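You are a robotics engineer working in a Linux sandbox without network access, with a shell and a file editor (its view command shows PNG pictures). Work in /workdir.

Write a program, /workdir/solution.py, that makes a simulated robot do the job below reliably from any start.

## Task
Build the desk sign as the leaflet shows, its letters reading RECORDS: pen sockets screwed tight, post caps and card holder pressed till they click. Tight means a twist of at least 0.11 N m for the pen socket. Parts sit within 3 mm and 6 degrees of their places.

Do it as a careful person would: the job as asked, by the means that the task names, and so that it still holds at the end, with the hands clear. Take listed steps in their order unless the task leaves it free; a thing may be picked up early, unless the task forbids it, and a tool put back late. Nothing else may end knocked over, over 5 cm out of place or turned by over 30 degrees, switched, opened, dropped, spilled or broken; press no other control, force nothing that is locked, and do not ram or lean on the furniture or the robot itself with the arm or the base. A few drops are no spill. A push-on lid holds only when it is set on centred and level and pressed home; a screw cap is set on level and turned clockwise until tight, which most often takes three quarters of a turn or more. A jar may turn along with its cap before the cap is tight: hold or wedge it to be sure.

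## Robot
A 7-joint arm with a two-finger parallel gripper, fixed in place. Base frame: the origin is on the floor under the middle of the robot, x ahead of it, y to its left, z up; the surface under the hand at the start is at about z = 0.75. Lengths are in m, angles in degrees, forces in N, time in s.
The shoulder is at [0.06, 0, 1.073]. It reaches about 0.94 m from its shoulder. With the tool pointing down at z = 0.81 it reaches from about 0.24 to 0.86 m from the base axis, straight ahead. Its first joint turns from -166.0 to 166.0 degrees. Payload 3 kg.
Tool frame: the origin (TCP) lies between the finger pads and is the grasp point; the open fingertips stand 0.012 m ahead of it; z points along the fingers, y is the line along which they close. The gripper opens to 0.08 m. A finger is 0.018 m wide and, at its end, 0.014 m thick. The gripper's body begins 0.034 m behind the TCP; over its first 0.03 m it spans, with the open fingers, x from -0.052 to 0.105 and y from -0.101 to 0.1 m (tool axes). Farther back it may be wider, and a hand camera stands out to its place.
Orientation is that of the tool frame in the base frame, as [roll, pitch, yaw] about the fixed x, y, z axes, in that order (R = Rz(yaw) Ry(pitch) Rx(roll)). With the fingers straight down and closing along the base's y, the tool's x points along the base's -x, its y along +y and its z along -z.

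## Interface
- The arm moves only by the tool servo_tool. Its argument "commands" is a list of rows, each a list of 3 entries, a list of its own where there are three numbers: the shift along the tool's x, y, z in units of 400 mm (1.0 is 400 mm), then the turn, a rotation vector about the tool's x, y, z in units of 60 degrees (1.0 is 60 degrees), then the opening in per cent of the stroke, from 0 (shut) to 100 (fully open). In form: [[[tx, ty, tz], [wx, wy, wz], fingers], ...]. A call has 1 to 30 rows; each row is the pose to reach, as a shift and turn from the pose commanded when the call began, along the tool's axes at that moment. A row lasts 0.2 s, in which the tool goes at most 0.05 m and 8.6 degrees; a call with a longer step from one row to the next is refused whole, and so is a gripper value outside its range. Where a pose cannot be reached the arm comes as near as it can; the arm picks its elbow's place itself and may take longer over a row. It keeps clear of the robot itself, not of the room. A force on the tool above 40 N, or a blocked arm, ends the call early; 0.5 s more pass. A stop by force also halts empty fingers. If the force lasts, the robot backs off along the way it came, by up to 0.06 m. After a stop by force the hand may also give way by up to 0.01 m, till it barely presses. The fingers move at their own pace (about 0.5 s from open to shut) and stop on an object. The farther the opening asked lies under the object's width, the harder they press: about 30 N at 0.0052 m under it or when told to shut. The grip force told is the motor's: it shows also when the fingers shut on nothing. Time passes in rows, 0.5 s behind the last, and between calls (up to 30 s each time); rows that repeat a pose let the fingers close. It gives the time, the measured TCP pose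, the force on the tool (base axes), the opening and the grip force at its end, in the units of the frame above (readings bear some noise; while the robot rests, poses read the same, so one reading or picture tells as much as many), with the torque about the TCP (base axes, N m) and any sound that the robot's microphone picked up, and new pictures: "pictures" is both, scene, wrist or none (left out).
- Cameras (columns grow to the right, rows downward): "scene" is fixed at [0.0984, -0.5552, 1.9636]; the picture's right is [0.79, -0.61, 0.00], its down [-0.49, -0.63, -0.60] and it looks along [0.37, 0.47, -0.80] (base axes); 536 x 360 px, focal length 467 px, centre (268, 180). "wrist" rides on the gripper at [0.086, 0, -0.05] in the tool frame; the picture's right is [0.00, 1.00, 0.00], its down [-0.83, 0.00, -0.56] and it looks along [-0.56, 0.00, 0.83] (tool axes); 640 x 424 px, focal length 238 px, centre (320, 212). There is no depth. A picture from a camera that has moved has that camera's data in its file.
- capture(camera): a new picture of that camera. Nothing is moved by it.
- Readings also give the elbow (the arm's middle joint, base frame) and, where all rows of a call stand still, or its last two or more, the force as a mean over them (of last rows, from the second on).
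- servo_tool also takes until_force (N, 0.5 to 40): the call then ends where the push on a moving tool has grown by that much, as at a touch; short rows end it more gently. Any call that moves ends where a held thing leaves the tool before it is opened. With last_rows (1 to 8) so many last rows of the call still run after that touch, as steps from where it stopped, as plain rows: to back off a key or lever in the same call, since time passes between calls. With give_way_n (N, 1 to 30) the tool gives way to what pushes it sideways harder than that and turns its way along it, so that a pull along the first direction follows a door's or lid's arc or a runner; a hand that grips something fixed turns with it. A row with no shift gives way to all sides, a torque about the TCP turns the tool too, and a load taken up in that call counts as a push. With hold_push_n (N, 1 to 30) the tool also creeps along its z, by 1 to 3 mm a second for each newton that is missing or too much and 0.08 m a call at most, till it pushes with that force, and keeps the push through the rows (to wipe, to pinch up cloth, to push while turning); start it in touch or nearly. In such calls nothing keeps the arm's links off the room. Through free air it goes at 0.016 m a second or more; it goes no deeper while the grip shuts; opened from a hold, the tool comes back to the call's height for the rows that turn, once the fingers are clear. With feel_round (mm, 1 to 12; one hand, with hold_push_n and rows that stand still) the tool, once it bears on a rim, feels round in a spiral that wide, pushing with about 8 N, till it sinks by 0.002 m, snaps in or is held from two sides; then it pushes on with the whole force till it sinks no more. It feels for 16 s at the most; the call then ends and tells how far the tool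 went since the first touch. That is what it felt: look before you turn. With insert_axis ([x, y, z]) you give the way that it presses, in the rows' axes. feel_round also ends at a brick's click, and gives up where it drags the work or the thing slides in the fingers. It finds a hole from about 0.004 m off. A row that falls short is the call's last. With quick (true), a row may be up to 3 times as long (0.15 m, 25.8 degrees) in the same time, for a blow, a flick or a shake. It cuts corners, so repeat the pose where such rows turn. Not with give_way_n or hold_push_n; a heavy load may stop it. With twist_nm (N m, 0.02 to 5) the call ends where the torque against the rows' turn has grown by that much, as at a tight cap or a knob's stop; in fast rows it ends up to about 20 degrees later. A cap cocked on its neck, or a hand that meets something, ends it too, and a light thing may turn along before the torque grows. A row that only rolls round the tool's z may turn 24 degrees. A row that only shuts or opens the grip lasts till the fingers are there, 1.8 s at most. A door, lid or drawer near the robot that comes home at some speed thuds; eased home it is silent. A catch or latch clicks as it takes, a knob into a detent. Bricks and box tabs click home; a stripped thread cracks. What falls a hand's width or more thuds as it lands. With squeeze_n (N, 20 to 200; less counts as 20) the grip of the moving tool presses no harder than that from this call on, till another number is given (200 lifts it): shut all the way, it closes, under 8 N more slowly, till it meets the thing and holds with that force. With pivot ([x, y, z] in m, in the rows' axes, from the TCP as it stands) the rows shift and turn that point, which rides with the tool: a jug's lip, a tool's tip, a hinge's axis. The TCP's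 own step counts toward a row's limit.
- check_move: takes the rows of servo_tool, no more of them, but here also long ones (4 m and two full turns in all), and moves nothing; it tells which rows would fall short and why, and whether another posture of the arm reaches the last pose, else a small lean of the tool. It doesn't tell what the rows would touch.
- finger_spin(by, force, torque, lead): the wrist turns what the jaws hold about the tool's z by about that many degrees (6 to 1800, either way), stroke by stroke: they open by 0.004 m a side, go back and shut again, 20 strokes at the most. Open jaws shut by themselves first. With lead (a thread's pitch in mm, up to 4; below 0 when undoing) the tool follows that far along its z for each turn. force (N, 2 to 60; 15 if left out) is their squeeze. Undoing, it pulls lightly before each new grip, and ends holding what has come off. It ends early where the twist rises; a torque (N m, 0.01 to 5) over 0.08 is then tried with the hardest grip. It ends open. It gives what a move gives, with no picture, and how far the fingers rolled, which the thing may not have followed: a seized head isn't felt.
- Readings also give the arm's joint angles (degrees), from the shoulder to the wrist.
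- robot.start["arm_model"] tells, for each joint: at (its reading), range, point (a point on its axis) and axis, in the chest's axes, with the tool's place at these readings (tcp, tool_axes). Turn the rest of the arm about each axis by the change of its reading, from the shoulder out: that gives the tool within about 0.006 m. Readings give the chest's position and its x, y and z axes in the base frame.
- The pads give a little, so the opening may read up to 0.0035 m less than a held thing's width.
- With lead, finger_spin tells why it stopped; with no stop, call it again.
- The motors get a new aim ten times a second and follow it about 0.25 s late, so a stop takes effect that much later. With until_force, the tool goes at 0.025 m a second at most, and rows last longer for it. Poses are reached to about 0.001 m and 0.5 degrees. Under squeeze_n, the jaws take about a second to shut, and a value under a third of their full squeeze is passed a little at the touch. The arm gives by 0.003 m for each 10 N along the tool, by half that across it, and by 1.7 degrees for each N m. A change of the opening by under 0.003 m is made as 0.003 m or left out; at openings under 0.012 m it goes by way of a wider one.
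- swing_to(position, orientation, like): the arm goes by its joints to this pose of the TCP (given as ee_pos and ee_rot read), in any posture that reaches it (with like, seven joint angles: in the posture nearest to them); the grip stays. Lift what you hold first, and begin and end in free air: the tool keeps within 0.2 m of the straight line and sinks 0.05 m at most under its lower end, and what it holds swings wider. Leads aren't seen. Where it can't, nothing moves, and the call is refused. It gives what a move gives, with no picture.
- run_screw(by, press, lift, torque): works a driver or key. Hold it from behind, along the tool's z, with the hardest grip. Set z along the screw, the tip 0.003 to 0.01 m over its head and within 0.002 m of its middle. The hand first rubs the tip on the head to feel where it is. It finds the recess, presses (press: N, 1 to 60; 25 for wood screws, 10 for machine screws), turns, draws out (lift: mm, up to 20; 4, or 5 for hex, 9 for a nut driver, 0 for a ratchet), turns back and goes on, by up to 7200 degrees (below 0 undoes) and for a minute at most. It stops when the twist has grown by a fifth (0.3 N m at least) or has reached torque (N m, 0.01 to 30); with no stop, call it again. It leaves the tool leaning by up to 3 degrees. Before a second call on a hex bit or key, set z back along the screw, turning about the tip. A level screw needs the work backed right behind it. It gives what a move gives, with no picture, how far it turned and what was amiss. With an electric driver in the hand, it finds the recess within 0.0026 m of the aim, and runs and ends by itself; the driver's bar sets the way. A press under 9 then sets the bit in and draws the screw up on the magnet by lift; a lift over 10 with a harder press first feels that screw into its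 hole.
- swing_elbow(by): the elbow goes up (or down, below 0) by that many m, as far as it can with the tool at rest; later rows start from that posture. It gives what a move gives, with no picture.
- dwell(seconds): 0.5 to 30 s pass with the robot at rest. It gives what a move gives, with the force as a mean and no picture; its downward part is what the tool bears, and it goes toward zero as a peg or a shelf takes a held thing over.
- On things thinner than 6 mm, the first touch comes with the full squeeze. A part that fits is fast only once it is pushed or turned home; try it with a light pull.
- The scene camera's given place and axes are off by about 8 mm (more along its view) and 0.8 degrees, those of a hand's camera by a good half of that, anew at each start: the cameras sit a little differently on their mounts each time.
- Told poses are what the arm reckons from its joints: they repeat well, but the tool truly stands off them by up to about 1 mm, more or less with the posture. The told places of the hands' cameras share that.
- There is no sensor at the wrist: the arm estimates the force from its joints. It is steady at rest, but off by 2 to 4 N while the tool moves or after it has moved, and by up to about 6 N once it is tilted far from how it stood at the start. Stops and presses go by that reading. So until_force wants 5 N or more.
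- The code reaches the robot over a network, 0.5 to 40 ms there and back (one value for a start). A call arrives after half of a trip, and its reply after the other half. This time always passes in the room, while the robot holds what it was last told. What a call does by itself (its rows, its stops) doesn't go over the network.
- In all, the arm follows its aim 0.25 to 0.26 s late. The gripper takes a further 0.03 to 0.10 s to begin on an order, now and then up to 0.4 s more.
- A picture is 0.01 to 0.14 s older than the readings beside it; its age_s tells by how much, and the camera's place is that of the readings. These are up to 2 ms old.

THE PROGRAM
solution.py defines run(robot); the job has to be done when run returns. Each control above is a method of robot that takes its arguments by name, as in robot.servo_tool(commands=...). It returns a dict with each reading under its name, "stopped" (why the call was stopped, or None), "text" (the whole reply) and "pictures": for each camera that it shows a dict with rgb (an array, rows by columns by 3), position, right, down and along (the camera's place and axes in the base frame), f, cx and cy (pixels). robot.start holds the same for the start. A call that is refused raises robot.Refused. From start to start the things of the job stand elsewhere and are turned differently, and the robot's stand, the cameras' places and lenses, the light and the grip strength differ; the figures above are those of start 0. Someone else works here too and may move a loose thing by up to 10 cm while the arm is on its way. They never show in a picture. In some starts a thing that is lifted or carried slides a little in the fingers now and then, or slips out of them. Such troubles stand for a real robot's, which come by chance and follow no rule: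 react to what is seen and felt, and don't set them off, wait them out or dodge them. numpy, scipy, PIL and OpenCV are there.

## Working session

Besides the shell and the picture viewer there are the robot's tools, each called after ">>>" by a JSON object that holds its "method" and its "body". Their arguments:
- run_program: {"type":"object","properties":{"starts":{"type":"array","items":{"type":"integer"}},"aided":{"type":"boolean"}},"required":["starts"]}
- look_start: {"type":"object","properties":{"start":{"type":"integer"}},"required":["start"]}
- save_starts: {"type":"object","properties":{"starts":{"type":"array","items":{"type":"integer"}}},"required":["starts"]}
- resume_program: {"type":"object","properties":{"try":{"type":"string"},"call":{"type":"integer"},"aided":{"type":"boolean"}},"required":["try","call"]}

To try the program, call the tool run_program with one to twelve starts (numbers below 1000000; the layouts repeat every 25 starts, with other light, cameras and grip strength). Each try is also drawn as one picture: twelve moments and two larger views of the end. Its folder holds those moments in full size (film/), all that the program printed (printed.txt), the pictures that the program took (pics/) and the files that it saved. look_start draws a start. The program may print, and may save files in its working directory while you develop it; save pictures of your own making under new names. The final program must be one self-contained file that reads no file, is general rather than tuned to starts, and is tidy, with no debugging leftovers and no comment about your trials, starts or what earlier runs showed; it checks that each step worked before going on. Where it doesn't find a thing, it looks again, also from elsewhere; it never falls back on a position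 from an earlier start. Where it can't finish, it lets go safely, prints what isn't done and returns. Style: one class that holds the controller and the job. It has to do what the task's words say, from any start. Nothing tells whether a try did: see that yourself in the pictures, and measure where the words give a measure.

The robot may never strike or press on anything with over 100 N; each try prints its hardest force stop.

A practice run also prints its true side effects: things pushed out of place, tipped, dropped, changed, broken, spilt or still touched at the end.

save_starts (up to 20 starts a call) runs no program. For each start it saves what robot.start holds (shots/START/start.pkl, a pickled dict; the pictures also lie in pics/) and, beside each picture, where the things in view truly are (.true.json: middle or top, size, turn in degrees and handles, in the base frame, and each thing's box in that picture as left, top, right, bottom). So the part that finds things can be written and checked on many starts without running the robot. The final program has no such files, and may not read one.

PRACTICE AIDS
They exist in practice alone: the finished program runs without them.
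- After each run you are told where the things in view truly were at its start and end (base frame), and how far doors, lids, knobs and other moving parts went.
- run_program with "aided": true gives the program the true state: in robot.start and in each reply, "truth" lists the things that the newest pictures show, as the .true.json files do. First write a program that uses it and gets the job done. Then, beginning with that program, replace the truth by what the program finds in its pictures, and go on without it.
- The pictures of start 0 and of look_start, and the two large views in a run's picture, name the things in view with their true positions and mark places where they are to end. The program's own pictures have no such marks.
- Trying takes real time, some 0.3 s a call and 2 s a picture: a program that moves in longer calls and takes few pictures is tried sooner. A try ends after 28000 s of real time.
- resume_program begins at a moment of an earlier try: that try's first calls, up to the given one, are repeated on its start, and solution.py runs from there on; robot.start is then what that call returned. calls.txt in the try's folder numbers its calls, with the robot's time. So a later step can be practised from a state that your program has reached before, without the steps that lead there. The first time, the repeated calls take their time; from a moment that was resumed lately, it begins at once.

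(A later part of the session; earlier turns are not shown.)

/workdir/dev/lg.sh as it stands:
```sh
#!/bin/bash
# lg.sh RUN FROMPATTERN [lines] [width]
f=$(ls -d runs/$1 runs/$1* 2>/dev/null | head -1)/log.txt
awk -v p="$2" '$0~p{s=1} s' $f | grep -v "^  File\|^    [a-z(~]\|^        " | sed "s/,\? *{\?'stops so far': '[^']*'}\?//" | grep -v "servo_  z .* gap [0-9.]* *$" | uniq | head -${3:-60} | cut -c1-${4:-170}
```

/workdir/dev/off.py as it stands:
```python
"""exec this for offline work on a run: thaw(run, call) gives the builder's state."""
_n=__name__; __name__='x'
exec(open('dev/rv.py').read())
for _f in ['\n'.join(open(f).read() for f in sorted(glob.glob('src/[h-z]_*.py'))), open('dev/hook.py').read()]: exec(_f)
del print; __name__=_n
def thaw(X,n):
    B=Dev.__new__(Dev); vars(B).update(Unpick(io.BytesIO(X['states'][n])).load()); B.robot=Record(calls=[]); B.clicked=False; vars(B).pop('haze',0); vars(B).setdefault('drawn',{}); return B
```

```bash
cd /workdir && cat src/d_vision.py src/g_take.py
```

```text
# ---------------------------------------------------------------- pictures

# How far a fit may go from where it starts: shifts (mm) and turns (degrees), by x, y and z.
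FREE, FLAT = (5, 5, 5, 10, 10, 10), (5, 5, 0.01, 0.01, 0.01, 10)


def make_view(picture, tool=None, gap=0.0):
    """A picture, as brightness and two hues, with its camera's told pose; the hand's goes by the tool's."""
    axes = np.array([picture['right'], picture['down'], picture['along']]).T
    told = pose(picture['position'], Rotation.from_matrix(axes).as_matrix()) if tool is None else tool @ CAMERA
    rgb = cv2.GaussianBlur(picture['rgb'].astype(np.float32), (0, 0), 0.7)
    hues = -np.diff(np.log(rgb + 20), axis=2)
    fingers = NO_BOXES if tool is None else moved_boxes(tool, finger_boxes(gap))
    return Record(rgb=picture['rgb'], image=np.dstack([1.7 * rgb.mean(2), 90 * hues]), told=told, T=told, tool=tool,
                  f=picture['f'], centre=np.array([picture['cx'], picture['cy']]) - 0.5, fingers=fingers,
                  gains=np.ones(3), maps={})


def project(view, points):
    """Pixels of the points; those behind the camera land far outside the picture."""
    c = (points - view.T[:3, 3]) @ view.T[:3, :3]
    return np.where(c[..., 2:] > 0.01, c[..., :2] / np.maximum(c[..., 2:], 0.01) * view.f + view.centre, -999)


def in_frame(view, pixels, border=3):
    h, w = view.image.shape[:2]
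    return ((pixels > border) & (pixels < np.array([w, h]) - 1 - border)).all(-1)


def sample(image, pixels):
    """The image at a two-dimensional array of pixels."""
    return cv2.remap(image, pixels.astype(np.float32), None, cv2.INTER_LINEAR)


def in_sight(view, points, blockers):
    eye = view.T[:3, 3]
    return (in_frame(view, project(view, points)) & ~hidden(eye, points, view.fingers, 0.5 * MM)
            & ~hidden(eye, points, blockers, -0.5 * MM))


def edges_in_view(shape, T, view, blockers, most=None):
    """The shape's edge points that show, with their pixels and normals in the picture.

    Bright is the side of the normal on which an edge is brighter, where that is known, and
    inward the side on which the shape lies, where the edge is part of its outline.
    """
    rows = shape.edges
    sight = place(inverse(T), view.T[:3, 3]) - rows[:, :3]
    facing = ((rows[:, 6:9] * sight).sum(1) > 0).astype(int) + ((rows[:, 9:12] * sight).sum(1) > 0)
    keep = np.flatnonzero((facing >= rows[:, 12]) & (facing <= rows[:, 13]))
    if most and len(keep) > most:
        keep = keep[np.linspace(0, len(keep) - 1, most).astype(int)]
    X, whole = place(T, rows[keep, :3]), len(keep)
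    shows = in_sight(view, X, blockers)
    if shape.hides_itself:
        shows &= ~hidden(view.T[:3, 3], X, moved_boxes(T, shape.boxes), -0.7 * MM)
    rows, facing, X = rows[keep[shows]], facing[keep[shows]], X[shows]
    steps = np.array([0 * X, rows[:, 3:6], rows[:, 14:17], -rows[:, 6:9] - rows[:, 9:12]])
    pixels, along, bright, inward = project(view, X + MM * steps @ T[:3, :3].T)
    normal = unit(along - pixels)[:, ::-1] * [-1, 1]
    bright, inward = (np.sign(((side - pixels) * normal).sum(1)) for side in (bright, inward))
    return Record(X=X, pixels=pixels, normal=normal, bright=bright, inward=inward * (facing == 1),
                  share=len(X) / max(whole, 1))


def seek_edges(view, edges, reach):
    """For each point, how far along its normal the picture has an edge, and how clear it is."""
    steps = np.arange(-reach - 2, reach + 3)
    line = edges.pixels[:, None] + steps[:, None] * edges.normal[:, None]
    aside = edges.normal[:, None, ::-1] * [1, -1]
    before, on, after = (sample(view.image, line + k * aside) for k in (-1, 0, 1))
    profile = (before + on + after) / 3
    across, along = (profile[:, 2:] - profile[:, :-2]) / 2, (after - before)[:, 2:-2] / 2
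    strength = norm(across) * (across[..., 0] * edges.bright[:, None] >= 0)
    left, mid, right = strength[:, :-2], strength[:, 1:-1], strength[:, 2:]
    square = np.maximum(mid ** 2 - 3 * norm(along) ** 2, 0)
    clear = square / (square + 4.0 ** 2) * (mid >= left) * (mid > right)
    best = (clear * mid ** 0.25 * np.exp(-0.5 * (steps[2:-2] / reach) ** 2)).argmax(1)
    left, mid, right, clear = (a[np.arange(len(best)), best] for a in (left, mid, right, clear))
    offset = best - reach + np.clip(0.5 * (right - left) / np.maximum(2 * mid - left - right, 1e-6), -1, 1)
    return offset, clear


def edge_equations(shape, T, view, blockers, reach):
    """Misfits (pixels) of the shape's edges, how each grows as its point moves, and weights."""
    edges = edges_in_view(shape, T, view, blockers, 400)
    if not len(edges.X):
        return edges.X, edges.X, np.zeros(0), np.zeros(0)
    offset, clear = seek_edges(view, edges, reach)
    c = place(inverse(view.T), edges.X)
    rate = view.f / c[:, 2:] * np.c_[edges.normal, -(edges.normal * c[:, :2]).sum(1) / c[:, 2]]
    return edges.X, rate @ view.T[:3, :3].T, offset, clear / (1 + (offset / (0.35 * reach)) ** 2)


def fit(shape, T, views, blockers, leeway, reaches=(4, 3, 3, 2, 2, 2), axes=np.eye(3), barred=np.zeros(3)):
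    """Moves the pose T, but not along barred, till the shape's edges lie on those of the pictures.

    Gives the pose, and the share of the edge points that found their edge.
    """
    hold = np.kron(np.eye(2), axes) / (np.array(leeway) * np.repeat([MM, np.radians(1)], 3))
    hold = np.c_[hold, np.r_[0, 0, 0, 1e4 * shape.round * T[:3, 2]], np.r_[1e6 * barred, 0, 0, 0]]
    hold, gone, match = hold @ hold.T, np.zeros(6), 0.0
    for reach in reaches:
        centre = place(T, shape.pivot)
        found = [edge_equations(shape, T, view, blockers, reach) for view in views]
        if sum(len(X) for X, _, _, _ in found) < 8:
            return T, 0.0
        X, rate, offset, weight = (np.concatenate(part) for part in zip(*found))
        J = np.c_[rate, np.cross(X - centre, rate)]
        twist = np.linalg.solve(J.T * weight @ J + hold, J.T @ (weight * offset) - hold @ gone)
        T, gone, match = nudged(T, twist, centre), gone + twist, np.mean(np.minimum(1.5 * weight, 1))
    return T, match


def sighted(shape, T, view, blockers, doubt, turning, axes=np.eye(3)):
    """The pose T as one picture corrects it, and the share of the edges that match.

    A picture tells well in which direction a thing is, but not how far. That is settled by how
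    much T is in doubt along each of the axes (mm).
    """
    sight = (place(T, shape.pivot) - view.T[:3, 3]) @ axes
    return fit(shape, T, [view], blockers, (4, 4, 4, *turning), (5, 4, 3, 2, 2), axes, axes @ unit(sight / np.square(doubt)))


def fit_mount(shape, T, views):
    """Fits the camera's true place on the hand to the open fingers and to a shape on the desk, and that shape's pose."""
    in_hand = [Record(**{**vars(view), 'T': CAMERA, 'fingers': NO_BOXES}) for view in views]
    fingers = best_start(OPEN_FINGERS, SAME, in_hand, NO_BOXES, grid(15, 1, range(-15, 16)), 50)[0]
    mount, freedom = inverse(fingers @ CAMERA) @ CAMERA, np.eye(12)[:, [0, 1, 5, 6, 7, 8, 9, 10, 11]]
    for view in views:
        view.T = view.told @ mount
    T = best_start(shape, [T], views[:1], NO_BOXES, grid(20, 1), 200)[0]
    for reach in (8, 7, 6, 5, 4, 4, 3, 3, 2, 2, 2, 2):
        H, g = np.diag(np.tile(np.repeat([10 * MM, np.radians(1.0)], 3) ** -2.0, 2)), np.zeros(12)
        for what, where, view in [(shape, T, view) for view in views] + [(OPEN_FINGERS, SAME[0], view) for view in in_hand]:
            view.T = (view.told if what is shape else CAMERA) @ mount
            X, rate, offset, weight = edge_equations(what, where, view, NO_BOXES, reach)
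            own, moves = rate @ view.T[:3, :3], rate * (what is shape)
            J = np.c_[moves, np.cross(X - T[:3, 3], moves), -own, -np.cross(place(inverse(view.T), X), own)]
            H, g = H + J.T * weight @ J, g + J.T @ (weight * offset)
        twist = freedom @ np.linalg.solve(freedom.T @ H @ freedom, freedom.T @ g)
        T, mount = nudged(T, twist[:6], T[:3, 3]), mount @ nudged(np.eye(4), twist[6:], np.zeros(3))
    for view in views:
        view.T = view.told @ mount
    return T, mount


def ramp(x, low, high):
    return np.clip((x - low) / (high - low), 0, 1)


WOOD = np.array([170.0, 138.0, 94.0])   # the colours are scaled so that the trays have this one
PAINTS = {                              # of log(red / green), log(green / blue) and brightness
    'brass': lambda a, b, y: ramp(b - 1.5 * a, 0.22, 0.42) * ramp(b, 0.35, 0.55) * ramp(a, -0.1, -0.02),
    'orange': lambda a, b, y: ramp(a, 0.52, 0.68) * ramp(b / np.maximum(a, 0.1), 0.4, 0.55),
    'red': lambda a, b, y: ramp(a - b, 0.2, 0.5) * ramp(b, -0.15, -0.03),
    'violet': lambda a, b, y: ramp(a - 2 * b, 0.15, 0.45) * ramp(a + 0.1 * b, 0.02, 0.12) * ramp(b, 0.12, 0),
    'blue': lambda a, b, y: ramp(b, -0.15, -0.35) * ramp(a, 0.25, 0.1),
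    'teal': lambda a, b, y: ramp(a, -0.08, -0.22) * ramp(b, -0.3, -0.15),
    'mint': lambda a, b, y: ramp(b - a, 0.15, 0.25) * ramp(a, 0.02, -0.05) * ramp(b, 0.04, 0.12),
    'ivory': lambda a, b, y: ramp(a + b, 0.45, 0.3) * ramp(b, -0.06, 0.03) * ramp(a, -0.12, -0.05) * ramp(y, 55, 85),
    'grey': lambda a, b, y: ramp(a + b, 0.35, 0.18) * ramp(a + b, -0.45, -0.3) * ramp(y, 40, 65),
    'steel': lambda a, b, y: ramp(a + b, 0.45, 0.25) * ramp(a + b, -0.5, -0.3) * ramp(y, 50, 80)}


def paint(view, colour):
    """At each pixel, how like the colour it is, from 0 to 255."""
    if colour not in view.maps:
        rgb = cv2.GaussianBlur(view.rgb.astype(np.float32), (0, 0), 0.8) * view.gains.astype(np.float32)
        a, b = -np.diff(np.log(rgb + 8), axis=2).transpose(2, 0, 1)
        like = (255 * PAINTS[colour](a, b, rgb.mean(2))).astype(np.uint8)
        view.maps[colour] = cv2.morphologyEx(like, cv2.MORPH_CLOSE, np.ones((5, 5), np.uint8))
    return view.maps[colour]


def edge_field(view):
    """At each pixel, how clear an edge is and its doubled angle, as a vector."""
    if 'edges' not in view.maps:
        gx, gy = (cv2.Sobel(view.image, -1, 1 - k, k, scale=1 / 8) for k in (0, 1))
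        xx, yy, xy = (cv2.GaussianBlur((a * b).sum(-1), (0, 0), 0.8) for a, b in ((gx, gx), (gy, gy), (gx, gy)))
        field = np.dstack([xx - yy, 2 * xy]) / (xx + yy + 7.0 ** 2)[..., None]
        view.maps['edges'] = cv2.GaussianBlur(field, (0, 0), 0.8)
    return view.maps['edges']


def votes(shape, T, views, blockers, shifts, most=70):
    """For each shift of T, how well the shape's edges and its colour meet those of the pictures."""
    total, count = np.zeros(len(shifts)), 0.2 * most
    for view in views:
        edges = edges_in_view(shape, T, view, blockers, most)
        if len(edges.X):
            c = np.float32(place(inverse(view.T), edges.X)) + np.float32(shifts @ view.T[:3, :3])[:, None]
            pixels, (u, v) = c[..., :2] / c[..., 2:] * view.f + view.centre, edges.normal.T
            total += sample(edge_field(view), pixels).reshape(len(shifts), -1) @ np.c_[u * u - v * v, 2 * u * v].ravel()
            count += len(edges.X)
            if hasattr(shape, 'colour'):
                like, step = paint(view, shape.colour), 2.5 * edges.normal
                total += (sample(like, pixels + step) / 255 - sample(like, pixels - step) / 255) @ edges.inward
    return total / count


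def grid(half, step, heights=(0,)):
    """Shifts up to half (mm) either way, at some heights."""
    line = np.arange(-int(half / step), int(half / step) + 1) * step
    return np.array(list(itertools.product(line, line, heights))) * MM


def best_start(shape, poses, views, blockers, shifts, most=70):
    """The one of the poses, shifted, that the pictures vote for, and its vote."""
    tallies = np.array([votes(shape, T, views, blockers, shifts, most) for T in poses])
    k, j = np.unravel_index(tallies.argmax(), tallies.shape)
    return shifted(poses[k], shifts[j]), tallies[k, j]

# ---------------------------------------------------------------- grips

PLAY = 6 * MM       # by how much the open fingers are at least wider than a part
REGRIP = 3.0        # what it costs to put a part down and take it anew
SLIDE = 5.0         # what it costs to slide a part or a tray to where there is more room
ASKEW = 6.0         # what a grip costs more that isn't square to the part
PAD = np.array([(x, 0, z) for x in (-7.2, -3.6, 0, 3.6, 7.2) for z in (-6, -2, 2, 6, 10)]) * MM


def grips(kind):
    """The ways to hold a part: the tool's poses in its frame (by twin and grip), widths and costs."""
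    if 'grips' not in kind.cache:
        found = []
        for face in kind.faces:
            halves = (inverse(face.frame) @ kind.twins @ face.frame)[:, 1, 1]
            flips = (0,) if halves.min() < -0.99 else (0, 180)
            for height, back, angle, flip in itertools.product(face.heights, (0, 4, 8, 12), range(0, 360, 15), flips):
                T = at(z=height) @ turn('y', angle) @ turn('z', flip) @ at(z=-back)
                x, _, z = place(T, PAD).T / MM
                touching = (np.abs(x) < face.breadth / 2) & (z > face.low) & (z < face.high)
                share, T = touching.mean() / min(face.breadth / 14, 1), face.frame @ T
                if share > 0.35:
                    lever = norm(T[:3, 3] - kind.centre) / 0.05
                    cost = face.cost + 3 * max(1 - share, 0) ** 2 + lever ** 2 + back / 100
                    found.append((T, face.width, cost, PAD[touching].mean(0)))
        T, width, cost, touch = map(np.array, zip(*found))
        free = clearance(moved_boxes(T, HAND_BODY), kind.boxes, 5 * MM) >= 5 * MM
        kind.cache['grips'] = Record(T=kind.twins[:, None] @ T[free], width=width[free], cost=cost[free], touch=touch[free])
    return kind.cache['grips']


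def tilt_of(tools):
    return np.degrees(np.arccos(np.clip(-tools[..., 2, 2], -1, 1)))


def slant_cost(tools, most_tilt=65, most_lean=0.05):
    """What it costs that the fingers don't point down and don't close level."""
    tilt, lean = tilt_of(tools), np.abs(tools[..., 2, 1])
    return np.where((tilt < most_tilt) & (lean < lean.min() + most_lean), (tilt / 45) ** 2 + 10 * lean ** 2, np.inf)


def way_out(tools):
    """The direction, as near to up as may be, in which the open fingers slide off a part."""
    return unit(UP - tools[..., 2:3, 1] * tools[..., :3, 1])


def tightness(tools, opening, world, wanted=4 * MM, least=0.5 * MM):
    """What each pose of the hand costs for want of room; where it would touch, there is no end to it."""
    cost, roomy = np.full(len(tools), np.inf), wanted + 11 * MM
    fingers = clearance(moved_boxes(tools, finger_boxes(opening)), world, wanted)
    free = np.flatnonzero(fingers > least)
    body = clearance(moved_boxes(tools[free], HAND_BODY), world, roomy)
    leaning = np.abs(tools[free, 2, 1]) > 0.05
    for back in (0.015, 0.03, 0.05):
        higher = tools[free[leaning]]
        higher[:, :3, 3] += back * way_out(higher)
        body[leaning] = np.minimum(body[leaning], clearance(moved_boxes(higher, HAND_BODY), world, roomy))
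    cost[free] = np.where(body > least + MM, 4 * (1 - fingers[free] / wanted) ** 2 + 4 * (1 - body / roomy) ** 2, np.inf)
    return cost


def steady_sides(kind):
    """The sides on which a part rests safely, with what each grip costs to take it from there and to put it there.

    To be put there it may also be let go at a lean, from which it drops flat.
    """
    if 'sides' not in kind.cache:
        kind.cache['sides'] = []
        for side in SIDES:
            size = np.ptp(corners(moved_boxes(side, kind.boxes)), axis=0)
            if min(size[:2]) > 0.13 * size[2]:
                leans = [('x', 0)] + [(axis, angle) for axis, foot in zip('yx', size) for angle in (15, -15, 30, -30)
                                      if abs(angle) < 0.55 * heading([size[2], foot])]
                poses = np.array([set_down(kind, turn(*lean) @ side, np.zeros(3)) for lean in leans])
                risks = np.array([abs(angle) / 8 for _, angle in leans])
                tools = poses[:, None, None] @ grips(kind).T
                cost = slant_cost(tools) + risks[:, None, None]
                cost[np.isfinite(cost)] += tightness(tools[np.isfinite(cost)], WIDE / 2, SURROUNDINGS[:1])
                kind.cache['sides'].append(Record(T=poses[0], poses=poses, risks=risks, take=cost[0], put=cost.min((0, 1))))
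    return kind.cache['sides']


def ways_home(kind, seating, direct):
    """For each grip, what it costs from there to the seat and the rest on the way, if one is needed.

    A rest is a side to lay the part on, with the next grip and the cost from there. All are given, too.
    """
    options = grips(kind)
    to_go, then = seating + options.cost, np.full(len(seating), None)
    for last in (False, False, False, True):
        again = [side.take + to_go for side in steady_sides(kind)]
        stops = [Record(side=side, grip=options.T.reshape(-1, 4, 4)[cost.argmin()], cost=REGRIP + cost.min())
                 for side, cost in zip(steady_sides(kind), again)]
        if last and not direct:
            to_go = np.full(len(seating), np.inf)
        for stop in stops:
            total = options.cost + stop.side.put + stop.cost
            then[total < to_go] = stop
            to_go = np.minimum(to_go, total)
    return to_go, then, stops


def lay_down(thing, side):
    """The best way to let the held thing go on a side: its cost, its pose then, and its pose at rest."""
    poses = side.poses[:, None] @ thing.kind.twins
    tools = (poses @ inverse(thing.in_hand)).reshape(-1, 4, 4)
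    cost = (tilt_of(tools) / 45) ** 2 + 30 * tools[:, 2, 1] ** 2 + np.repeat(side.risks, poses.shape[1])
    cost += np.minimum(tightness(tools, WIDE / 2, SURROUNDINGS[:1], least=-2 * MM), 50)
    lean, twin = np.unravel_index(cost.argmin(), poses.shape[:2])
    return cost.min(), poses[lean, twin], poses[0, twin]


def rough_grips(thing, count=15000):
    """Grips that are askew to a loose thing, which turns into them or is caught by its corners.

    Gives the hand's poses, the openings and the costs.
    """
    options, chance = grips(thing.kind), np.random.default_rng(0)
    tools = thing.T @ options.T
    cost = slant_cost(tools, 65, 0.4) + options.cost
    odds = np.exp(-cost.ravel() / 3)
    twin, grip = np.unravel_index(chance.choice(odds.size, count, p=odds / odds.sum()), cost.shape)
    tools = tools[twin, grip]
    pivot = tools[:, :3, 3] + np.einsum('nij,nj->ni', tools[:, :3, :3], options.touch[grip])
    most = np.maximum(45 - 2.2 * norm((pivot - middle(thing))[:, :2]) / MM, 5)
    skew, tilt, lean, sink = chance.uniform(-1, 1, (4, count, 1))
    skew = np.radians(skew * most[:, None])
    R = (Rotation.from_rotvec(skew * UP) * Rotation.from_rotvec(0.13 * tilt * tools[:, :3, 1] + 0.1 * lean * tools[:, :3, 0]))
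    tools[:, :3, 3] = pivot + R.apply(tools[:, :3, 3] - pivot + 2 * MM * sink * tools[:, :3, 2])
    tools[:, :3, :3] = R.as_matrix() @ tools[:, :3, :3]
    skew, foot = np.abs(skew[:, 0]), (22 + 25 * np.sin(np.radians(tilt_of(tools)))) * MM
    whole = 2 * np.abs(np.einsum('nkj,nj->nk', corners(boxes_of(thing)) - tools[:, None, :3, 3], tools[:, :3, 1])).max(1)
    opening = np.minimum(whole, (options.width[grip] + foot * np.sin(skew)) / np.cos(skew)) + PLAY
    some = opening < WIDE
    return tools[some], opening[some], (cost[twin, grip] + (skew / 0.5) ** 2)[some]


def bearing_on(points, tilts):
    """Poses of the hand in which the lowest edge of the fingertips lies on one of the points."""
    tools = np.array([hand((0, 0, 0), yaw, tilt) @ at(-9 * np.sign(tilt), 0, -FINGERTIP / MM)
                      for yaw in range(0, 360, 15) for tilt in tilts])
    return np.vstack([shifted(tools, point) for point in points])


def squared_up(thing):
    """A thing's pose; if it is round and lies, rolled so that two of its faces to grip stand upright."""
    if not thing.kind.round or abs(thing.T[2, 2]) > 0.97:
        return thing.T
    return thing.T @ turn('z', wrap(24 * heading(thing.T[2, :2])) / 24)


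# ---------------------------------------------------------------- the leaflet's steps

def make_seat(kind, T, depth, how='insert', hosts=(), label=' ', most_tilt=32):
    """A part's pose on the plinth, how deep it goes in (mm), and the seats of the parts that take it."""
    return Record(kind=kind, T=T, depth=depth * MM, how=how, hosts=hosts, label=label, most_tilt=most_tilt)


SOCKET_SEATS = [make_seat(SOCKET, at(*stud, PLINTH_TOP), 9, 'screw', most_tilt=1) for stud in STUDS]
POST_SEATS = [make_seat(POST, at(*hole, 8, yaw), 16) for hole, yaw in zip(POST_HOLES, (0, 180))]
CARD_SEAT = make_seat(HOLDER, at(*HOLDER_SEAT, 16), 8, 'press')
SEATS = [
    *SOCKET_SEATS, *POST_SEATS, make_seat(PLATE, at(0, 58, 24), 72, hosts=POST_SEATS),
    *(make_seat(CAP, at(*hole, 88), 8, 'press', [post]) for hole, post in zip(POST_HOLES, POST_SEATS)),
    CARD_SEAT, make_seat(INKPOT, at(*INKPOT_SEAT, 16), 8), make_seat(POT, at(*POT_SEAT, 16), 8),
    make_seat(PACK, at(*HOLDER_SEAT, 28), 22, hosts=[CARD_SEAT]),
    *(make_seat(LETTER, at(*slot, 14), 10, label=letter) for slot, letter in zip(SLOTS, WORD)),
    *(make_seat(pen, at(*stud, 38), 34, hosts=[socket], most_tilt=95)
      for pen, stud, socket in zip((RED_PEN, BLUE_PEN), STUDS, SOCKET_SEATS))]
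```

```bash
cd /workdir && cat src/i_look.py dev/hook.py dev/t19.py
```

```text
    def find_plinth(self):
        """Finds the plinth, and with it the camera's true place on the hand."""
        picture = self.robot.start['pictures']['scene']
        for eye in ((0, -100, 270), (0, -160, 330), (0, -60, 240)):
            self.site = site = plinth_site(picture)
            self.fixtures = [make_thing(LEAFLET, site @ at(-10, 120))]
            front = heading(site[:3, 1])
            views = [self.look_near(site, (0, 0, 20), eye, yaw=front, tilt=0)]
            turns = [site @ turn('z', angle) for angle in range(-10, 11)]
            T = best_start(PLINTH, turns, views, NO_BOXES, grid(70, 2), 200)[0]
            T, match = fit(PLINTH, T, views, NO_BOXES, FREE[:3] + FLAT[3:])
            self.site = shifted(T, (DESK - T[2, 3]) * UP)
            if match > 0.5:
                break
            picture = self.robot.capture(camera='scene')['pictures']['scene']
        else:
            raise Trouble('the plinth is not to be seen')
        self.fixtures = [make_thing(LEAFLET, self.site @ at(-10, 140))]
        for eye, yaw, tilt in (((0, -150, 170), 0, 15), ((-90, -50, 200), -70, 0), ((0, -30, 230), 0, -30),
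                               ((90, -50, 200), 70, 0), ((20, 20, 220), 150, -15)):
            views.append(self.look_near(self.site, (0, -25, 20), eye, yaw=front + yaw, tilt=tilt))
        self.site, self.mount = fit_mount(PLINTH, self.site, views)
        self.plinth = make_thing(PLINTH, self.site)
        self.fixtures.append(self.plinth)

    def tour(self, stops, height):
        """Pictures of the desk from the stops that the hand can get to."""
        views = []
        for point, eye in stops:
            try:
                views.append(self.look_near(self.site, (*point, 0), (*eye, height)))
            except Trouble:
                continue
        return views

    def survey(self):
        """Finds the trays, the leaflet and the parts."""
        views, found = self.tour(TOUR, 270), []
        for kind, T in ((LETTER_TRAY, at(-325, 15)), (FITTINGS_TRAY, at(325, 15)), (LEAFLET, at(-10, 152))):
            turns = [self.site @ T @ turn('z', angle) for angle in np.arange(-15, 15.1, 1.5)]
            T = best_start(kind, turns, views, NO_BOXES, grid(36, 3), 60)[0]
            found.append(make_thing(kind, *fit(kind, T, views, NO_BOXES, FLAT, (5, 4, 3, 2, 2))))
        self.trays, self.fixtures = found[:2], found + [self.plinth]
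        wood = np.vstack([place(tray.T, grid(100, 20, (TRAY_TOP,))) for tray in self.trays])
        colours = [sample(view.rgb, project(view, wood)[None])[0][in_sight(view, wood, NO_BOXES)] for view in views]
        self.gains[:] = WOOD / np.median(np.vstack(colours), 0)
        self.search(views, PARTS)

    def missing(self, kind):
        return kind.count - sum(thing.kind is kind for thing in self.things)

    def adopt(self, guesses, least, views):
        """Takes the best of the guesses for true, as far as such parts are missing; what was wrong before counts less."""
        guesses = list(guesses)
        for thing in guesses:
            thing.worth = thing.score - 0.1 * sum(alike(thing, other) for other in self.lost)
        for thing in sorted(guesses, key=lambda guess: -guess.worth):
            if (min(thing.score, thing.worth + 0.1) > least and self.missing(thing.kind)
                    and not any(overlap(thing, other) for other in self.things)):
                blockers = self.blockers()
                self.things.append(thing)
                for view in views:
                    read(thing, view, blockers)

    def level(self, points, grow=0.0):
        """The height of the desk, tray or plinth at the points."""
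        z = np.full(points.shape[:-1], self.site[2, 3])
        for top in self.fixtures:
            if top.kind is not LEAFLET:
                half = top.kind.boxes[0, 3, :3]
                over = (np.abs(place(inverse(top.T), points)[..., :2]) < half[:2] + grow).all(-1)
                z = np.where(over, np.maximum(z, top.T[2, 3] + 2 * half[2]), z)
        return z

    def levels(self, point):
        """The heights on which a part near the point may rest."""
        return sorted({float(self.level(point, grow)) for grow in (-0.015, 0, 0.015)})

    def at_rest(self, thing):
        """Whether a thing could lie so: not sunk into what bears it, and not in the air."""
        boxes = boxes_of(thing)[None]
        return (middle(thing)[2] > self.level(middle(thing)) + 1 * MM and clearance(boxes, self.world(), 5 * MM)[0] < 5 * MM
                and clearance(boxes, moved_boxes(self.site, SURROUNDINGS[1:]), 0)[0] > -8 * MM)

    def search(self, views, kinds):
        """Finds the parts of these kinds that are missing and that the views show."""
        blockers = self.blockers()
        berths = [(kind, self.trays[tray].T @ T) for tray, kind, T in BERTHS]
        berths += [(seat.kind, self.plinth.T @ seat.T) for seat in self.tried if seat not in self.seated]
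        self.adopt([refined(kind, T, best_views(views, kind, T, blockers, 5), blockers)
                    for kind, T in berths if kind in kinds and self.missing(kind)], 0.3, views)
        x, y = np.meshgrid(np.arange(-600, 560, 4), np.arange(-400, 360, 4))
        points = place(self.site, np.dstack([x, y, 0 * x]) * MM)
        points[..., 2] = self.level(points)
        blockers, guesses = self.blockers(), []
        for kind in filter(self.missing, kinds):
            for spot in [spot for height in kind.probes for spot in colour_spots(
                    kind, points, height * MM, views, blockers)[:self.missing(kind) + 4]]:
                guesses += filter(self.at_rest, guess_at(kind, spot, self.levels(spot), views, blockers))
        self.adopt(guesses, 0.45, views)
        for kind in filter(self.missing, kinds):
            free = [g for g in guesses if g.kind is kind and not any(overlap(g, o) for o in self.things)]
            for guess in sorted(free, key=lambda g: -g.score)[:2]:
                self.adopt(filter(self.at_rest, guess_leaning(kind, middle(guess), views, self.blockers())), 0.45, views)

    def look_round(self, point, radius, height, count):
        """Pictures of a point from several sides."""
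        x, y, _ = place(inverse(self.site), point) / MM
        turns = np.radians(-90 + 360 * np.arange(count) / count)
        return self.tour([((x, y), (x + radius * np.cos(a), y + radius * np.sin(a))) for a in turns], height)

    def seek(self, kind):
        """Looks for missing parts: where one was last, then all over the desk."""
        places = [middle(thing) for thing in self.lost if thing.kind is kind]
        for wide in (False, True) if places else (True,):
            if self.missing(kind):
                views = self.tour(TOUR[::-1], 230) if wide else self.look_round(places[-1], 80, 220, 3)
                for top in (self.plinth, *self.trays):
                    self.follow_up(top, views)
                self.review(views)
                self.search(views, PARTS)

    def forget(self, thing):
        self.things.remove(thing)
        self.lost.append(thing)
        self.seated = {seat: other for seat, other in self.seated.items() if other is not thing}

    def review(self, views):
        """Forgets the things that the views should show well and don't."""
        fast = [self.seated.get(seat) for seat in self.fastened]
        for thing in [thing for thing in self.things if thing is not self.held and thing not in fast]:
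            kind, blockers = thing.kind, self.blockers(thing)
            some = [view for view in best_views(views, kind, thing.T, blockers, 3) if norm(view.T[:3, 3] - middle(thing)) < 0.35
                    and edges_in_view(kind, thing.T, view, blockers).share > 0.6]
            if len(some) > 1 and fit(kind, thing.T, some, blockers, (1, 1, 1, 2, 2, 2), (3, 2, 2))[1] < 0.25:
                self.forget(thing)

    def load(self, top):
        """The parts that stand on the plinth or on a tray."""
        return [thing for thing in self.things if thing is not self.held
                and (np.abs(place(inverse(top.T), middle(thing))[:2]) < top.kind.boxes[0, 3, :2]).all()]

    def follow_up(self, top, views, far=True):
        """Fits the plinth or a tray to new pictures, and moves all that stands on it along."""
        load = self.load(top)
        fixed = {thing: seat.T for seat, thing in self.seated.items()} if top is self.plinth else {
            thing: inverse(top.T) @ thing.T for thing in load}
        edges = np.vstack([top.kind.edges[:0]] + [moved_edges(T, thing.kind.edges) for thing, T in fixed.items()])
        shape = make_shape([top.kind.edges, edges[edges[:, 2] > 2 * top.kind.boxes[0, 3, 2]]],
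                           [block(1, 1, 0, 1), top.kind.boxes[1:], *(moved_boxes(T, thing.kind.boxes) for thing, T in fixed.items())], True)
        blockers = self.blockers(top, *fixed)
        shown = sorted(((edges_in_view(shape, top.T, view, blockers).X, view) for view in views), key=lambda pair: -len(pair[0]))
        views = [view for points, view in shown[:6] if len(points) > (150 if far else 40)]
        if not views:
            return 0.0
        T, match = fit(shape, top.T, views, blockers, FLAT, (5, 4, 3, 2, 2))
        for enough, shifts, angles in ((0.8, grid(9, 1), np.arange(-3, 4)), (0.4 * far, grid(105, 3), np.arange(-15, 16, 1.5))):
            if match < enough:
                turns = [spun(top.T, shown[0][0].mean(0), UP, angle) for angle in angles]
                start = best_start(shape, turns, views[:2], blockers, shifts, 150)[0]
                other, better = fit(shape, start, views, blockers, FLAT, (5, 4, 3, 2, 2))
                if better > 1.1 * match:
                    T, match = other, better
        if match > 0.3:
            for thing in load:
                thing.T = T @ inverse(top.T) @ thing.T
            top.T = T
        return match

    def check_plinth(self):
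        """Looks at the whole plinth, which may have moved."""
        front = heading(self.plinth.T[:3, 1])
        views = [self.look_near(self.plinth.T, (0, -20, 20), (0, -110, 250), yaw=front, tilt=0)]
        if self.follow_up(self.plinth, views) < 0.35:
            raise Trouble('the plinth is not where it was')

    def refit(self, thing, view, reach=12):
        """Fits a thing that is at rest to one more picture; tells whether it may be there."""
        kind, blockers, turning = thing.kind, self.blockers(thing), (thing.kind.wobble, thing.kind.wobble, 5)
        if edges_in_view(kind, thing.T, view, blockers).share < 0.25:
            return True
        T, thing.score = sighted(kind, thing.T, view, blockers, (1.5, 1.5, 0.6), turning)
        if thing.score < 0.8:
            angles = np.linspace(-reach, reach, 7) * 0.04 / norm(kind.size) if abs(thing.T[2, 2]) < 0.97 or not kind.round else [0]
            turns, shifts = [spun(thing.T, middle(thing), UP, angle) for angle in angles], grid(reach, 0.75)
            if leans_in_hole(kind, thing.T):
                turns, shifts = leanings(kind, thing.T), grid(1.5, 1.5)
            start = best_start(kind, turns, [view], blockers, shifts, 120)[0]
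            other, match = sighted(kind, start, view, blockers, (3, 3, 0.6), turning)
            if match > 1.2 * thing.score + 0.05:
                T, thing.score = other, match
        if thing.score > 0.33:
            thing.T = shifted(T, (thing.T[2, 3] - T[2, 3]) * UP)
            read(thing, view, blockers)
        return thing.score > 0.33

    def make_sure_of(self, thing, view, reach=12):
        if not self.refit(thing, view, reach):
            self.forget(thing)
            raise Trouble(f'the {thing.kind.name} is not where it was')

    def look_again(self, thing):
        """Finds out from close by which way up a part lies."""
        kind, views, blockers = thing.kind, self.look_round(middle(thing), 70, 160, 3), self.blockers(thing)
        guesses = [refined(kind, thing.T, views, blockers)]
        guesses += filter(self.at_rest, guess_at(kind, middle(thing), self.levels(middle(thing)), views, blockers))
        thing.T = max(guesses, key=lambda guess: guess.score).T

    def inspect(self, thing, sure):
        """Looks at a thing's telling faces, one after the other, till sure() holds."""
        normals = [thing.T[:3, 2], -thing.T[:3, 2]] + [thing.T[:3, 1], -thing.T[:3, 1]] * bool(thing.kind.prints)
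        sights = [unit(normal + 0.9 * UP) for normal in normals if normal[2] > -0.5]
        for sight in sorted(sights, key=lambda sight: norm(middle(thing) + 0.15 * sight - self.tool[:3, 3])):
            if sure():
                break
            try:
                view = self.look_at(middle(thing), middle(thing) + 0.15 * sight)
            except Trouble:
                continue
            self.make_sure_of(thing, view)
import pickle, time, traceback, functools
LOG, EXTRA, STATE, EXPERIMENT, OFFSET = [], {'trace': [], 'states': {}}, None, None, 0
import io, base64
SHARED = {n: v for n, v in globals().items() if isinstance(v, Record) and n.isupper()}
SHARED.update({'SEAT%d' % k: v for k, v in enumerate(globals().get('SEATS', []))})
class Pick(pickle.Pickler):
    def persistent_id(s, o):
        if isinstance(o, Record): return next((n for n, v in SHARED.items() if v is o), None)
    def reducer_override(s, o):
        return NotImplemented
class Unpick(pickle.Unpickler):
    def persistent_load(s, n): return SHARED[n]
    def find_class(s, m, n): return Record if n == 'Record' else super().find_class(m, n)
import sys, types
sys.modules.setdefault('rec', types.ModuleType('rec')).Record = Record; Record.__module__ = 'rec'
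def freeze(B):
    f = io.BytesIO(); Pick(f).dump({k: v for k, v in vars(B).items() if k not in ('robot', 'reply')}); return f.getvalue()
import builtins
def log(*a): LOG.append(' '.join(map(str, a)))
def print(*a): log('PRINT', *a)
class Spy:
    def __init__(s, robot):
        s.robot, s.start, s.Refused, s.calls, s.pics = robot, robot.start, robot.Refused, [('skip', {}, {'pictures': {}})] * OFFSET, 0
    def __getattr__(s, name):
        def call(**k):
            r = getattr(s.robot, name)(**k)
            slim = {a: b for a, b in r.items() if a != 'pictures'}
            slim['pictures'] = {c: {a: b for a, b in p.items() if a != 'rgb'} for c, p in (r.get('pictures') or {}).items()}
            s.calls.append((name, k, slim))
            o = ' '.join('%s=%s' % (a[:9], b) for a, b in k.items() if a not in ('commands', 'camera', 'insert_axis', 'squeeze_n'))
            extra = {a: b for a, b in r.items() if a not in ('time_s', 'ee_pos', 'ee_rot', 'ft_force', 'torque', 'finger_gap', 'finger_force', 'joint angles', 'elbow', 'chest position', 'chest axes', 'text', 'pictures', 'stopped', 'truth') and not a.startswith(('joints allow', 'stopped in', 'mean force', 'stops so'))}
            if name not in ('capture', 'swing_elbow') and (o or extra or r.get('stopped')):
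                log('     #%d' % len(s.calls), name[:6], o, 'z %.1f' % (r['ee_pos'][2] * 1000 - 750), 'F', r['ft_force'], 'gap %.1f' % (r['finger_gap'] * 1000), (r.get('stopped') or '').replace('stopped in ', '').replace('the force on the tool changed by as much as was asked', 'touch').split(';')[0], extra or '')
            return r
        return call
def brief(T, P):
    U = inverse(P) @ T; e = Rotation.from_matrix(U[:3, :3]).as_euler('xyz', degrees=True)
    return '(%.1f %.1f %.1f | %.1f %.1f %.1f)' % (*U[:3, 3] / MM, *e)
def delta(A, B, c=np.zeros(3), axes=np.eye(3)):
    return '[%.1f %.1f %.1f | %.1f %.1f %.1f]' % (*(place(B, c) - place(A, c)) @ axes / MM, *turn_between(A, B) @ axes)
class Dev(SignBuilder):
    def keep(s): EXTRA['states'][len(s.robot.calls)] = freeze(s)
    def work_on(s, seat):
        s.keep(); log('STEP', s.n(), SEATS.index(seat), seat.kind.name, seat.label); return super().work_on(seat)
    def misfit(s, thing, seat):
        m = super().misfit(thing, seat)
        if m < 3: log('   misfit %.2f' % m)
        return m
    def forget(s, thing): log('  FORGET', s.n(), thing.kind.name, brief(thing.T, s.site)); super().forget(thing)
    def adopt(s, *a):
        k = len(s.things); super().adopt(*a)
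        if EXTRA.get('surveyed') or STATE:
            for t in s.things[k:]: log('  FOUND', s.n(), t.kind.name, '%.2f' % t.score, brief(t.T, s.site))
    def bring_over(s, *a): s.keep(); log('  OVER', s.n()); r = s.goal = super().bring_over(*a); s.keep(); return r
    def n(s): return '#%d' % len(s.robot.calls)
    def tr(s, name, T): EXTRA['trace'].append((len(s.robot.calls), name, T)); EXTRA.update(mount=s.mount, gains=s.gains, plinth=s.site)
    def survey(s):
        super().survey(); EXTRA['surveyed'] = 1; log('SURVEY', s.n(), 'plinth', np.round(s.site[:3, 3], 4), round(heading(s.site[:3, 0]), 2), ' '.join(f'{t.kind.name[-6:]}:{t.score:.2f}' for t in s.things), 'missing', [k.name for k in PARTS if s.missing(k)])
    def refit(s, thing, view, *a):
        T = thing.T
        try: return super().refit(thing, view, *a)
        finally: s.tr(thing.kind.name, thing.T); log('   refit', s.n(), thing.kind.name, '%.2f' % thing.score, brief(thing.T, s.site), delta(T, thing.T, thing.kind.centre, s.site[:3, :3]), np.round(np.sort(np.max(thing.evidence, 1))[::-1][:2], 1) if len(thing.evidence) > 1 else '')
    def check_hold(s, view):
        T = s.held.T; super().check_hold(view); s.tr(s.held.kind.name, s.held.T); log('   hold', s.n(), '%.2f' % s.held.score, delta(T, s.held.T, s.held.kind.centre, s.tool[:3, :3]))
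    def seat_seen(s, seat, view):
        T = super().seat_seen(seat, view); log('   seat', delta(s.plinth.T @ seat.T, T, axes=s.site[:3, :3])); return T
    def take(s, thing, grip, label=None):
        log('  TAKE', s.n(), thing.kind.name, label, brief(thing.T, s.site), 'tool', brief(thing.T @ grip.T, s.site), 'open %.0f cost %.1f' % (grip.opening / MM, grip.cost), 'rough' if grip.rough else 'aside' if grip.then else 'home', 'cpu %.0f' % time.process_time())
        super().take(thing, grip, label)
    def slide(s, m):
        log('  SLIDE', s.n(), 'tray' if m.things[0] in s.trays else m.things[0].kind.name, brief(m.things[0].T, s.site), 'by', np.round(m.by @ s.site[:3, :3] / MM), 'tool', brief(m.tool, s.site), 'cost %.1f' % m.cost); super().slide(m)
    def insert(s, seat, *a):
        r = super().insert(seat, *a); log('   inserted', s.n(), delta(s.goal, s.held.T, axes=s.site[:3, :3])); return r
    def follow_up(s, top, views, *a):
        T = top.T; m = super().follow_up(top, views, *a); s.tr('plinth', s.plinth.T); log('   follow', s.n(), 'plinth' if top is s.plinth else 'tray', '%.2f' % m, delta(T, top.T, axes=s.site[:3, :3])); return m
    def seek(s, kind):
        m = s.missing(kind); super().seek(kind)
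        if m: log('  SEEK', s.n(), kind.name, m, '->', s.missing(kind))
def run(robot):
    spy = Spy(robot)
    try:
        if STATE:
            B = Dev.__new__(Dev); vars(B).update(Unpick(io.BytesIO(base64.b64decode(STATE))).load()); B.robot = spy
            vars(B).pop('haze', 0); vars(B).setdefault('drawn', {})
            B.reply = robot.start
            (EXPERIMENT or Dev.build)(B)
        else: (EXPERIMENT or Dev.run)(Dev(spy))
    except BaseException as e:
        log(traceback.format_exc()[-1500:])
    finally:
        log('calls', len(spy.calls), 'cpu %.0f' % time.process_time())
        builtins.print('; '.join([l[:100].replace('PRINT ', '') for l, m in zip(LOG, [0] + LOG) if l.startswith(('PRINT', 'Traceb', 'calls'))][-6:]))
        open('log.txt', 'w').write('\n'.join(LOG) + '\n')
        if type(robot).__name__ != 'Replay': pickle.dump((robot.start, spy.calls, EXTRA), open('calls.pkl', 'wb'))
# every hold check of some runs: local fit against the wide search
exec(open('dev/off.py').read())
import re
for run in sys.argv[1:]:
    start,calls,X=load_run(run); holds=[int(m) for m in re.findall(r'hold #(\d+)',open(f'runs/{run}/log.txt').read())]
    for n in holds:
        B=thaw(X,max(k for k in X['states'] if k<=n)); T,name=next((T,name) for m,name,T in X['trace'] if m==n and name!='plinth'); kind=next(k for k in PARTS if k.name==name)
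        view=view_of(calls,n,B.mount); view.gains=B.gains; axes=view.tool[:3,:3]; blockers=NO_BOXES; c=place(T,kind.centre)
        T0,s0=sighted(kind,T,view,blockers,(1,.3,1.5),(.5,1.5,.5),axes)
        across=unit(np.cross(c-view.T[:3,3],axes[:,1])); slip=(across+3*across[2]*UP)/(1+3*across[2]**2)
        shifts=np.vstack([np.outer(np.arange(-8,8.1,.6),slip),np.outer(np.arange(4,45,.7),-UP)])*MM
        turns=[spun(T,view.tool[:3,3],axes[:,1],a) for a in range(-30,31,3)]
        kind=make_shape([kind.edges],[kind.boxes],kind.hides_itself,kind.round); st,v=best_start(kind,turns,[view],blockers,shifts,120); v0=votes(kind,T0,[view],blockers,np.zeros((1,3)),120)[0]
        T1,s1=sighted(kind,st,view,blockers,(3,.3,4),(.5,10,.5),axes)
        if norm(place(T1,kind.centre)-c)>2.5*MM or norm(turn_between(T,T1))>4 or s0<.45: print(run[9:],n,name,'%.2f -> %.2f  votes %.2f -> %.2f'%(s0,s1,v0,v),delta(T,T1,kind.centre,axes))
    print(run,len(holds))
```

```bash
cd /workdir && cat dev/off.py && dev/lg.sh 025_start33 "." 400 170 | sed -n '/TAKE #19/,$p' | head -90; grep -n "TAKE" runs/025_start33/log.txt
```

```text
"""exec this for offline work on a run: thaw(run, call) gives the builder's state."""
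_n=__name__; __name__='x'
exec(open('dev/rv.py').read())
for _f in ['\n'.join(open(f).read() for f in sorted(glob.glob('src/[h-z]_*.py'))), open('dev/hook.py').read()]: exec(_f)
del print; __name__=_n
def thaw(X,n):
    B=Dev.__new__(Dev); vars(B).update(Unpick(io.BytesIO(X['states'][n])).load()); B.robot=Record(calls=[]); B.clicked=False; vars(B).pop('haze',0); vars(B).setdefault('drawn',{}); return B
3:  TAKE #49 pen socket   (343.7 -10.1 24.9 | 90.0 0.0 161.3) tool (351.4 12.6 32.9 | -180.0 -0.0 -108.7) open 28 cost 10.3 aside cpu 22
14:  TAKE #65 pen socket   (318.4 -72.7 24.9 | 90.0 0.0 155.0) tool (328.6 -50.9 32.9 | -180.0 -0.0 -115.0) open 28 cost 10.3 aside cpu 24
22:  TAKE #82 pen socket   (341.2 -236.1 10.9 | 90.0 0.0 120.0) tool (374.1 -217.1 21.3 | 180.0 30.0 30.0) open 28 cost 6.9 aside cpu 24
30:  TAKE #100 pen socket   (359.9 -220.5 0.0 | 0.0 0.0 -165.2) tool (359.9 -220.5 24.0 | -180.0 -0.0 -60.2) open 28 cost 0.0 home cpu 25
51:  TAKE #133 pen socket   (334.8 199.8 10.9 | -90.0 0.0 96.7) tool (311.3 193.9 22.5 | 165.0 0.0 -173.3) open 28 cost 12.3 aside cpu 28
59:  TAKE #151 pen socket   (-384.2 -163.2 10.9 | -90.0 15.0 135.0) tool (-418.4 -197.5 19.4 | 180.0 -45.0 45.0) open 28 cost 7.1 aside cpu 29
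67:  TAKE #168 pen socket   (-400.3 -179.2 -0.0 | 0.0 -0.0 -105.2) tool (-400.3 -179.2 32.0 | 180.0 -0.0 44.8) open 28 cost 0.6 home cpu 30
81:  TAKE #188 post   (-367.6 66.3 8.0 | 0.0 0.0 1.0) tool (-367.6 66.3 69.0 | -180.0 0.0 1.0) open 24 cost 0.1 home cpu 31
95:  TAKE #206 post   (-422.7 66.7 8.0 | 0.0 0.0 -1.2) tool (-422.7 66.6 69.0 | -180.0 0.0 -1.2) open 24 cost 0.1 home cpu 31
154:  TAKE #279 post   (-67.8 -33.4 33.0 | 121.4 -90.0 169.1) tool (-71.3 -24.1 41.0 | -180.0 -0.0 -69.5) open 24 cost 11.3 aside cpu 37
162:  TAKE #295 post   (-438.4 -202.0 9.0 | 55.6 -90.0 154.4) tool (-403.0 -181.5 20.6 | 180.0 -15.0 30.0) open 24 cost 11.2 aside cpu 44
175:  TAKE #314 post   (-437.3 -201.9 9.0 | 45.9 -90.0 164.4) tool (-402.0 -181.3 20.6 | 180.0 -15.0 30.3) open 24 cost 11.2 aside cpu 52
183:  TAKE #329 post   (-358.5 -242.1 9.0 | 42.4 -90.0 167.3) tool (-315.1 -217.4 19.4 | 180.0 30.0 29.7) open 24 cost 8.0 aside cpu 52
191:  TAKE #346 post   (-400.0 -180.4 0.0 | 0.0 0.0 -150.2) tool (-400.0 -180.4 61.0 | 180.0 -0.0 29.8) open 24 cost 0.4 home cpu 53
205:  TAKE #365 name plate None (-327.4 117.3 8.0 | 0.0 0.0 -0.4) tool (-306.4 117.2 42.0 | -180.0 0.0 -0.4) open 11 cost 0.3 home cpu 53
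222:  TAKE #384 post cap   (-211.0 42.9 14.0 | -0.0 -0.0 142.2) tool (-211.0 42.9 29.0 | -180.0 0.0 -37.8) open 31 cost 1.0 home cpu 54
238:  TAKE #406 post cap   (-438.4 13.1 14.0 | -0.0 -0.0 150.4) tool (-438.4 13.1 29.0 | -180.0 0.0 -29.6) open 31 cost 1.0 home cpu 54
```

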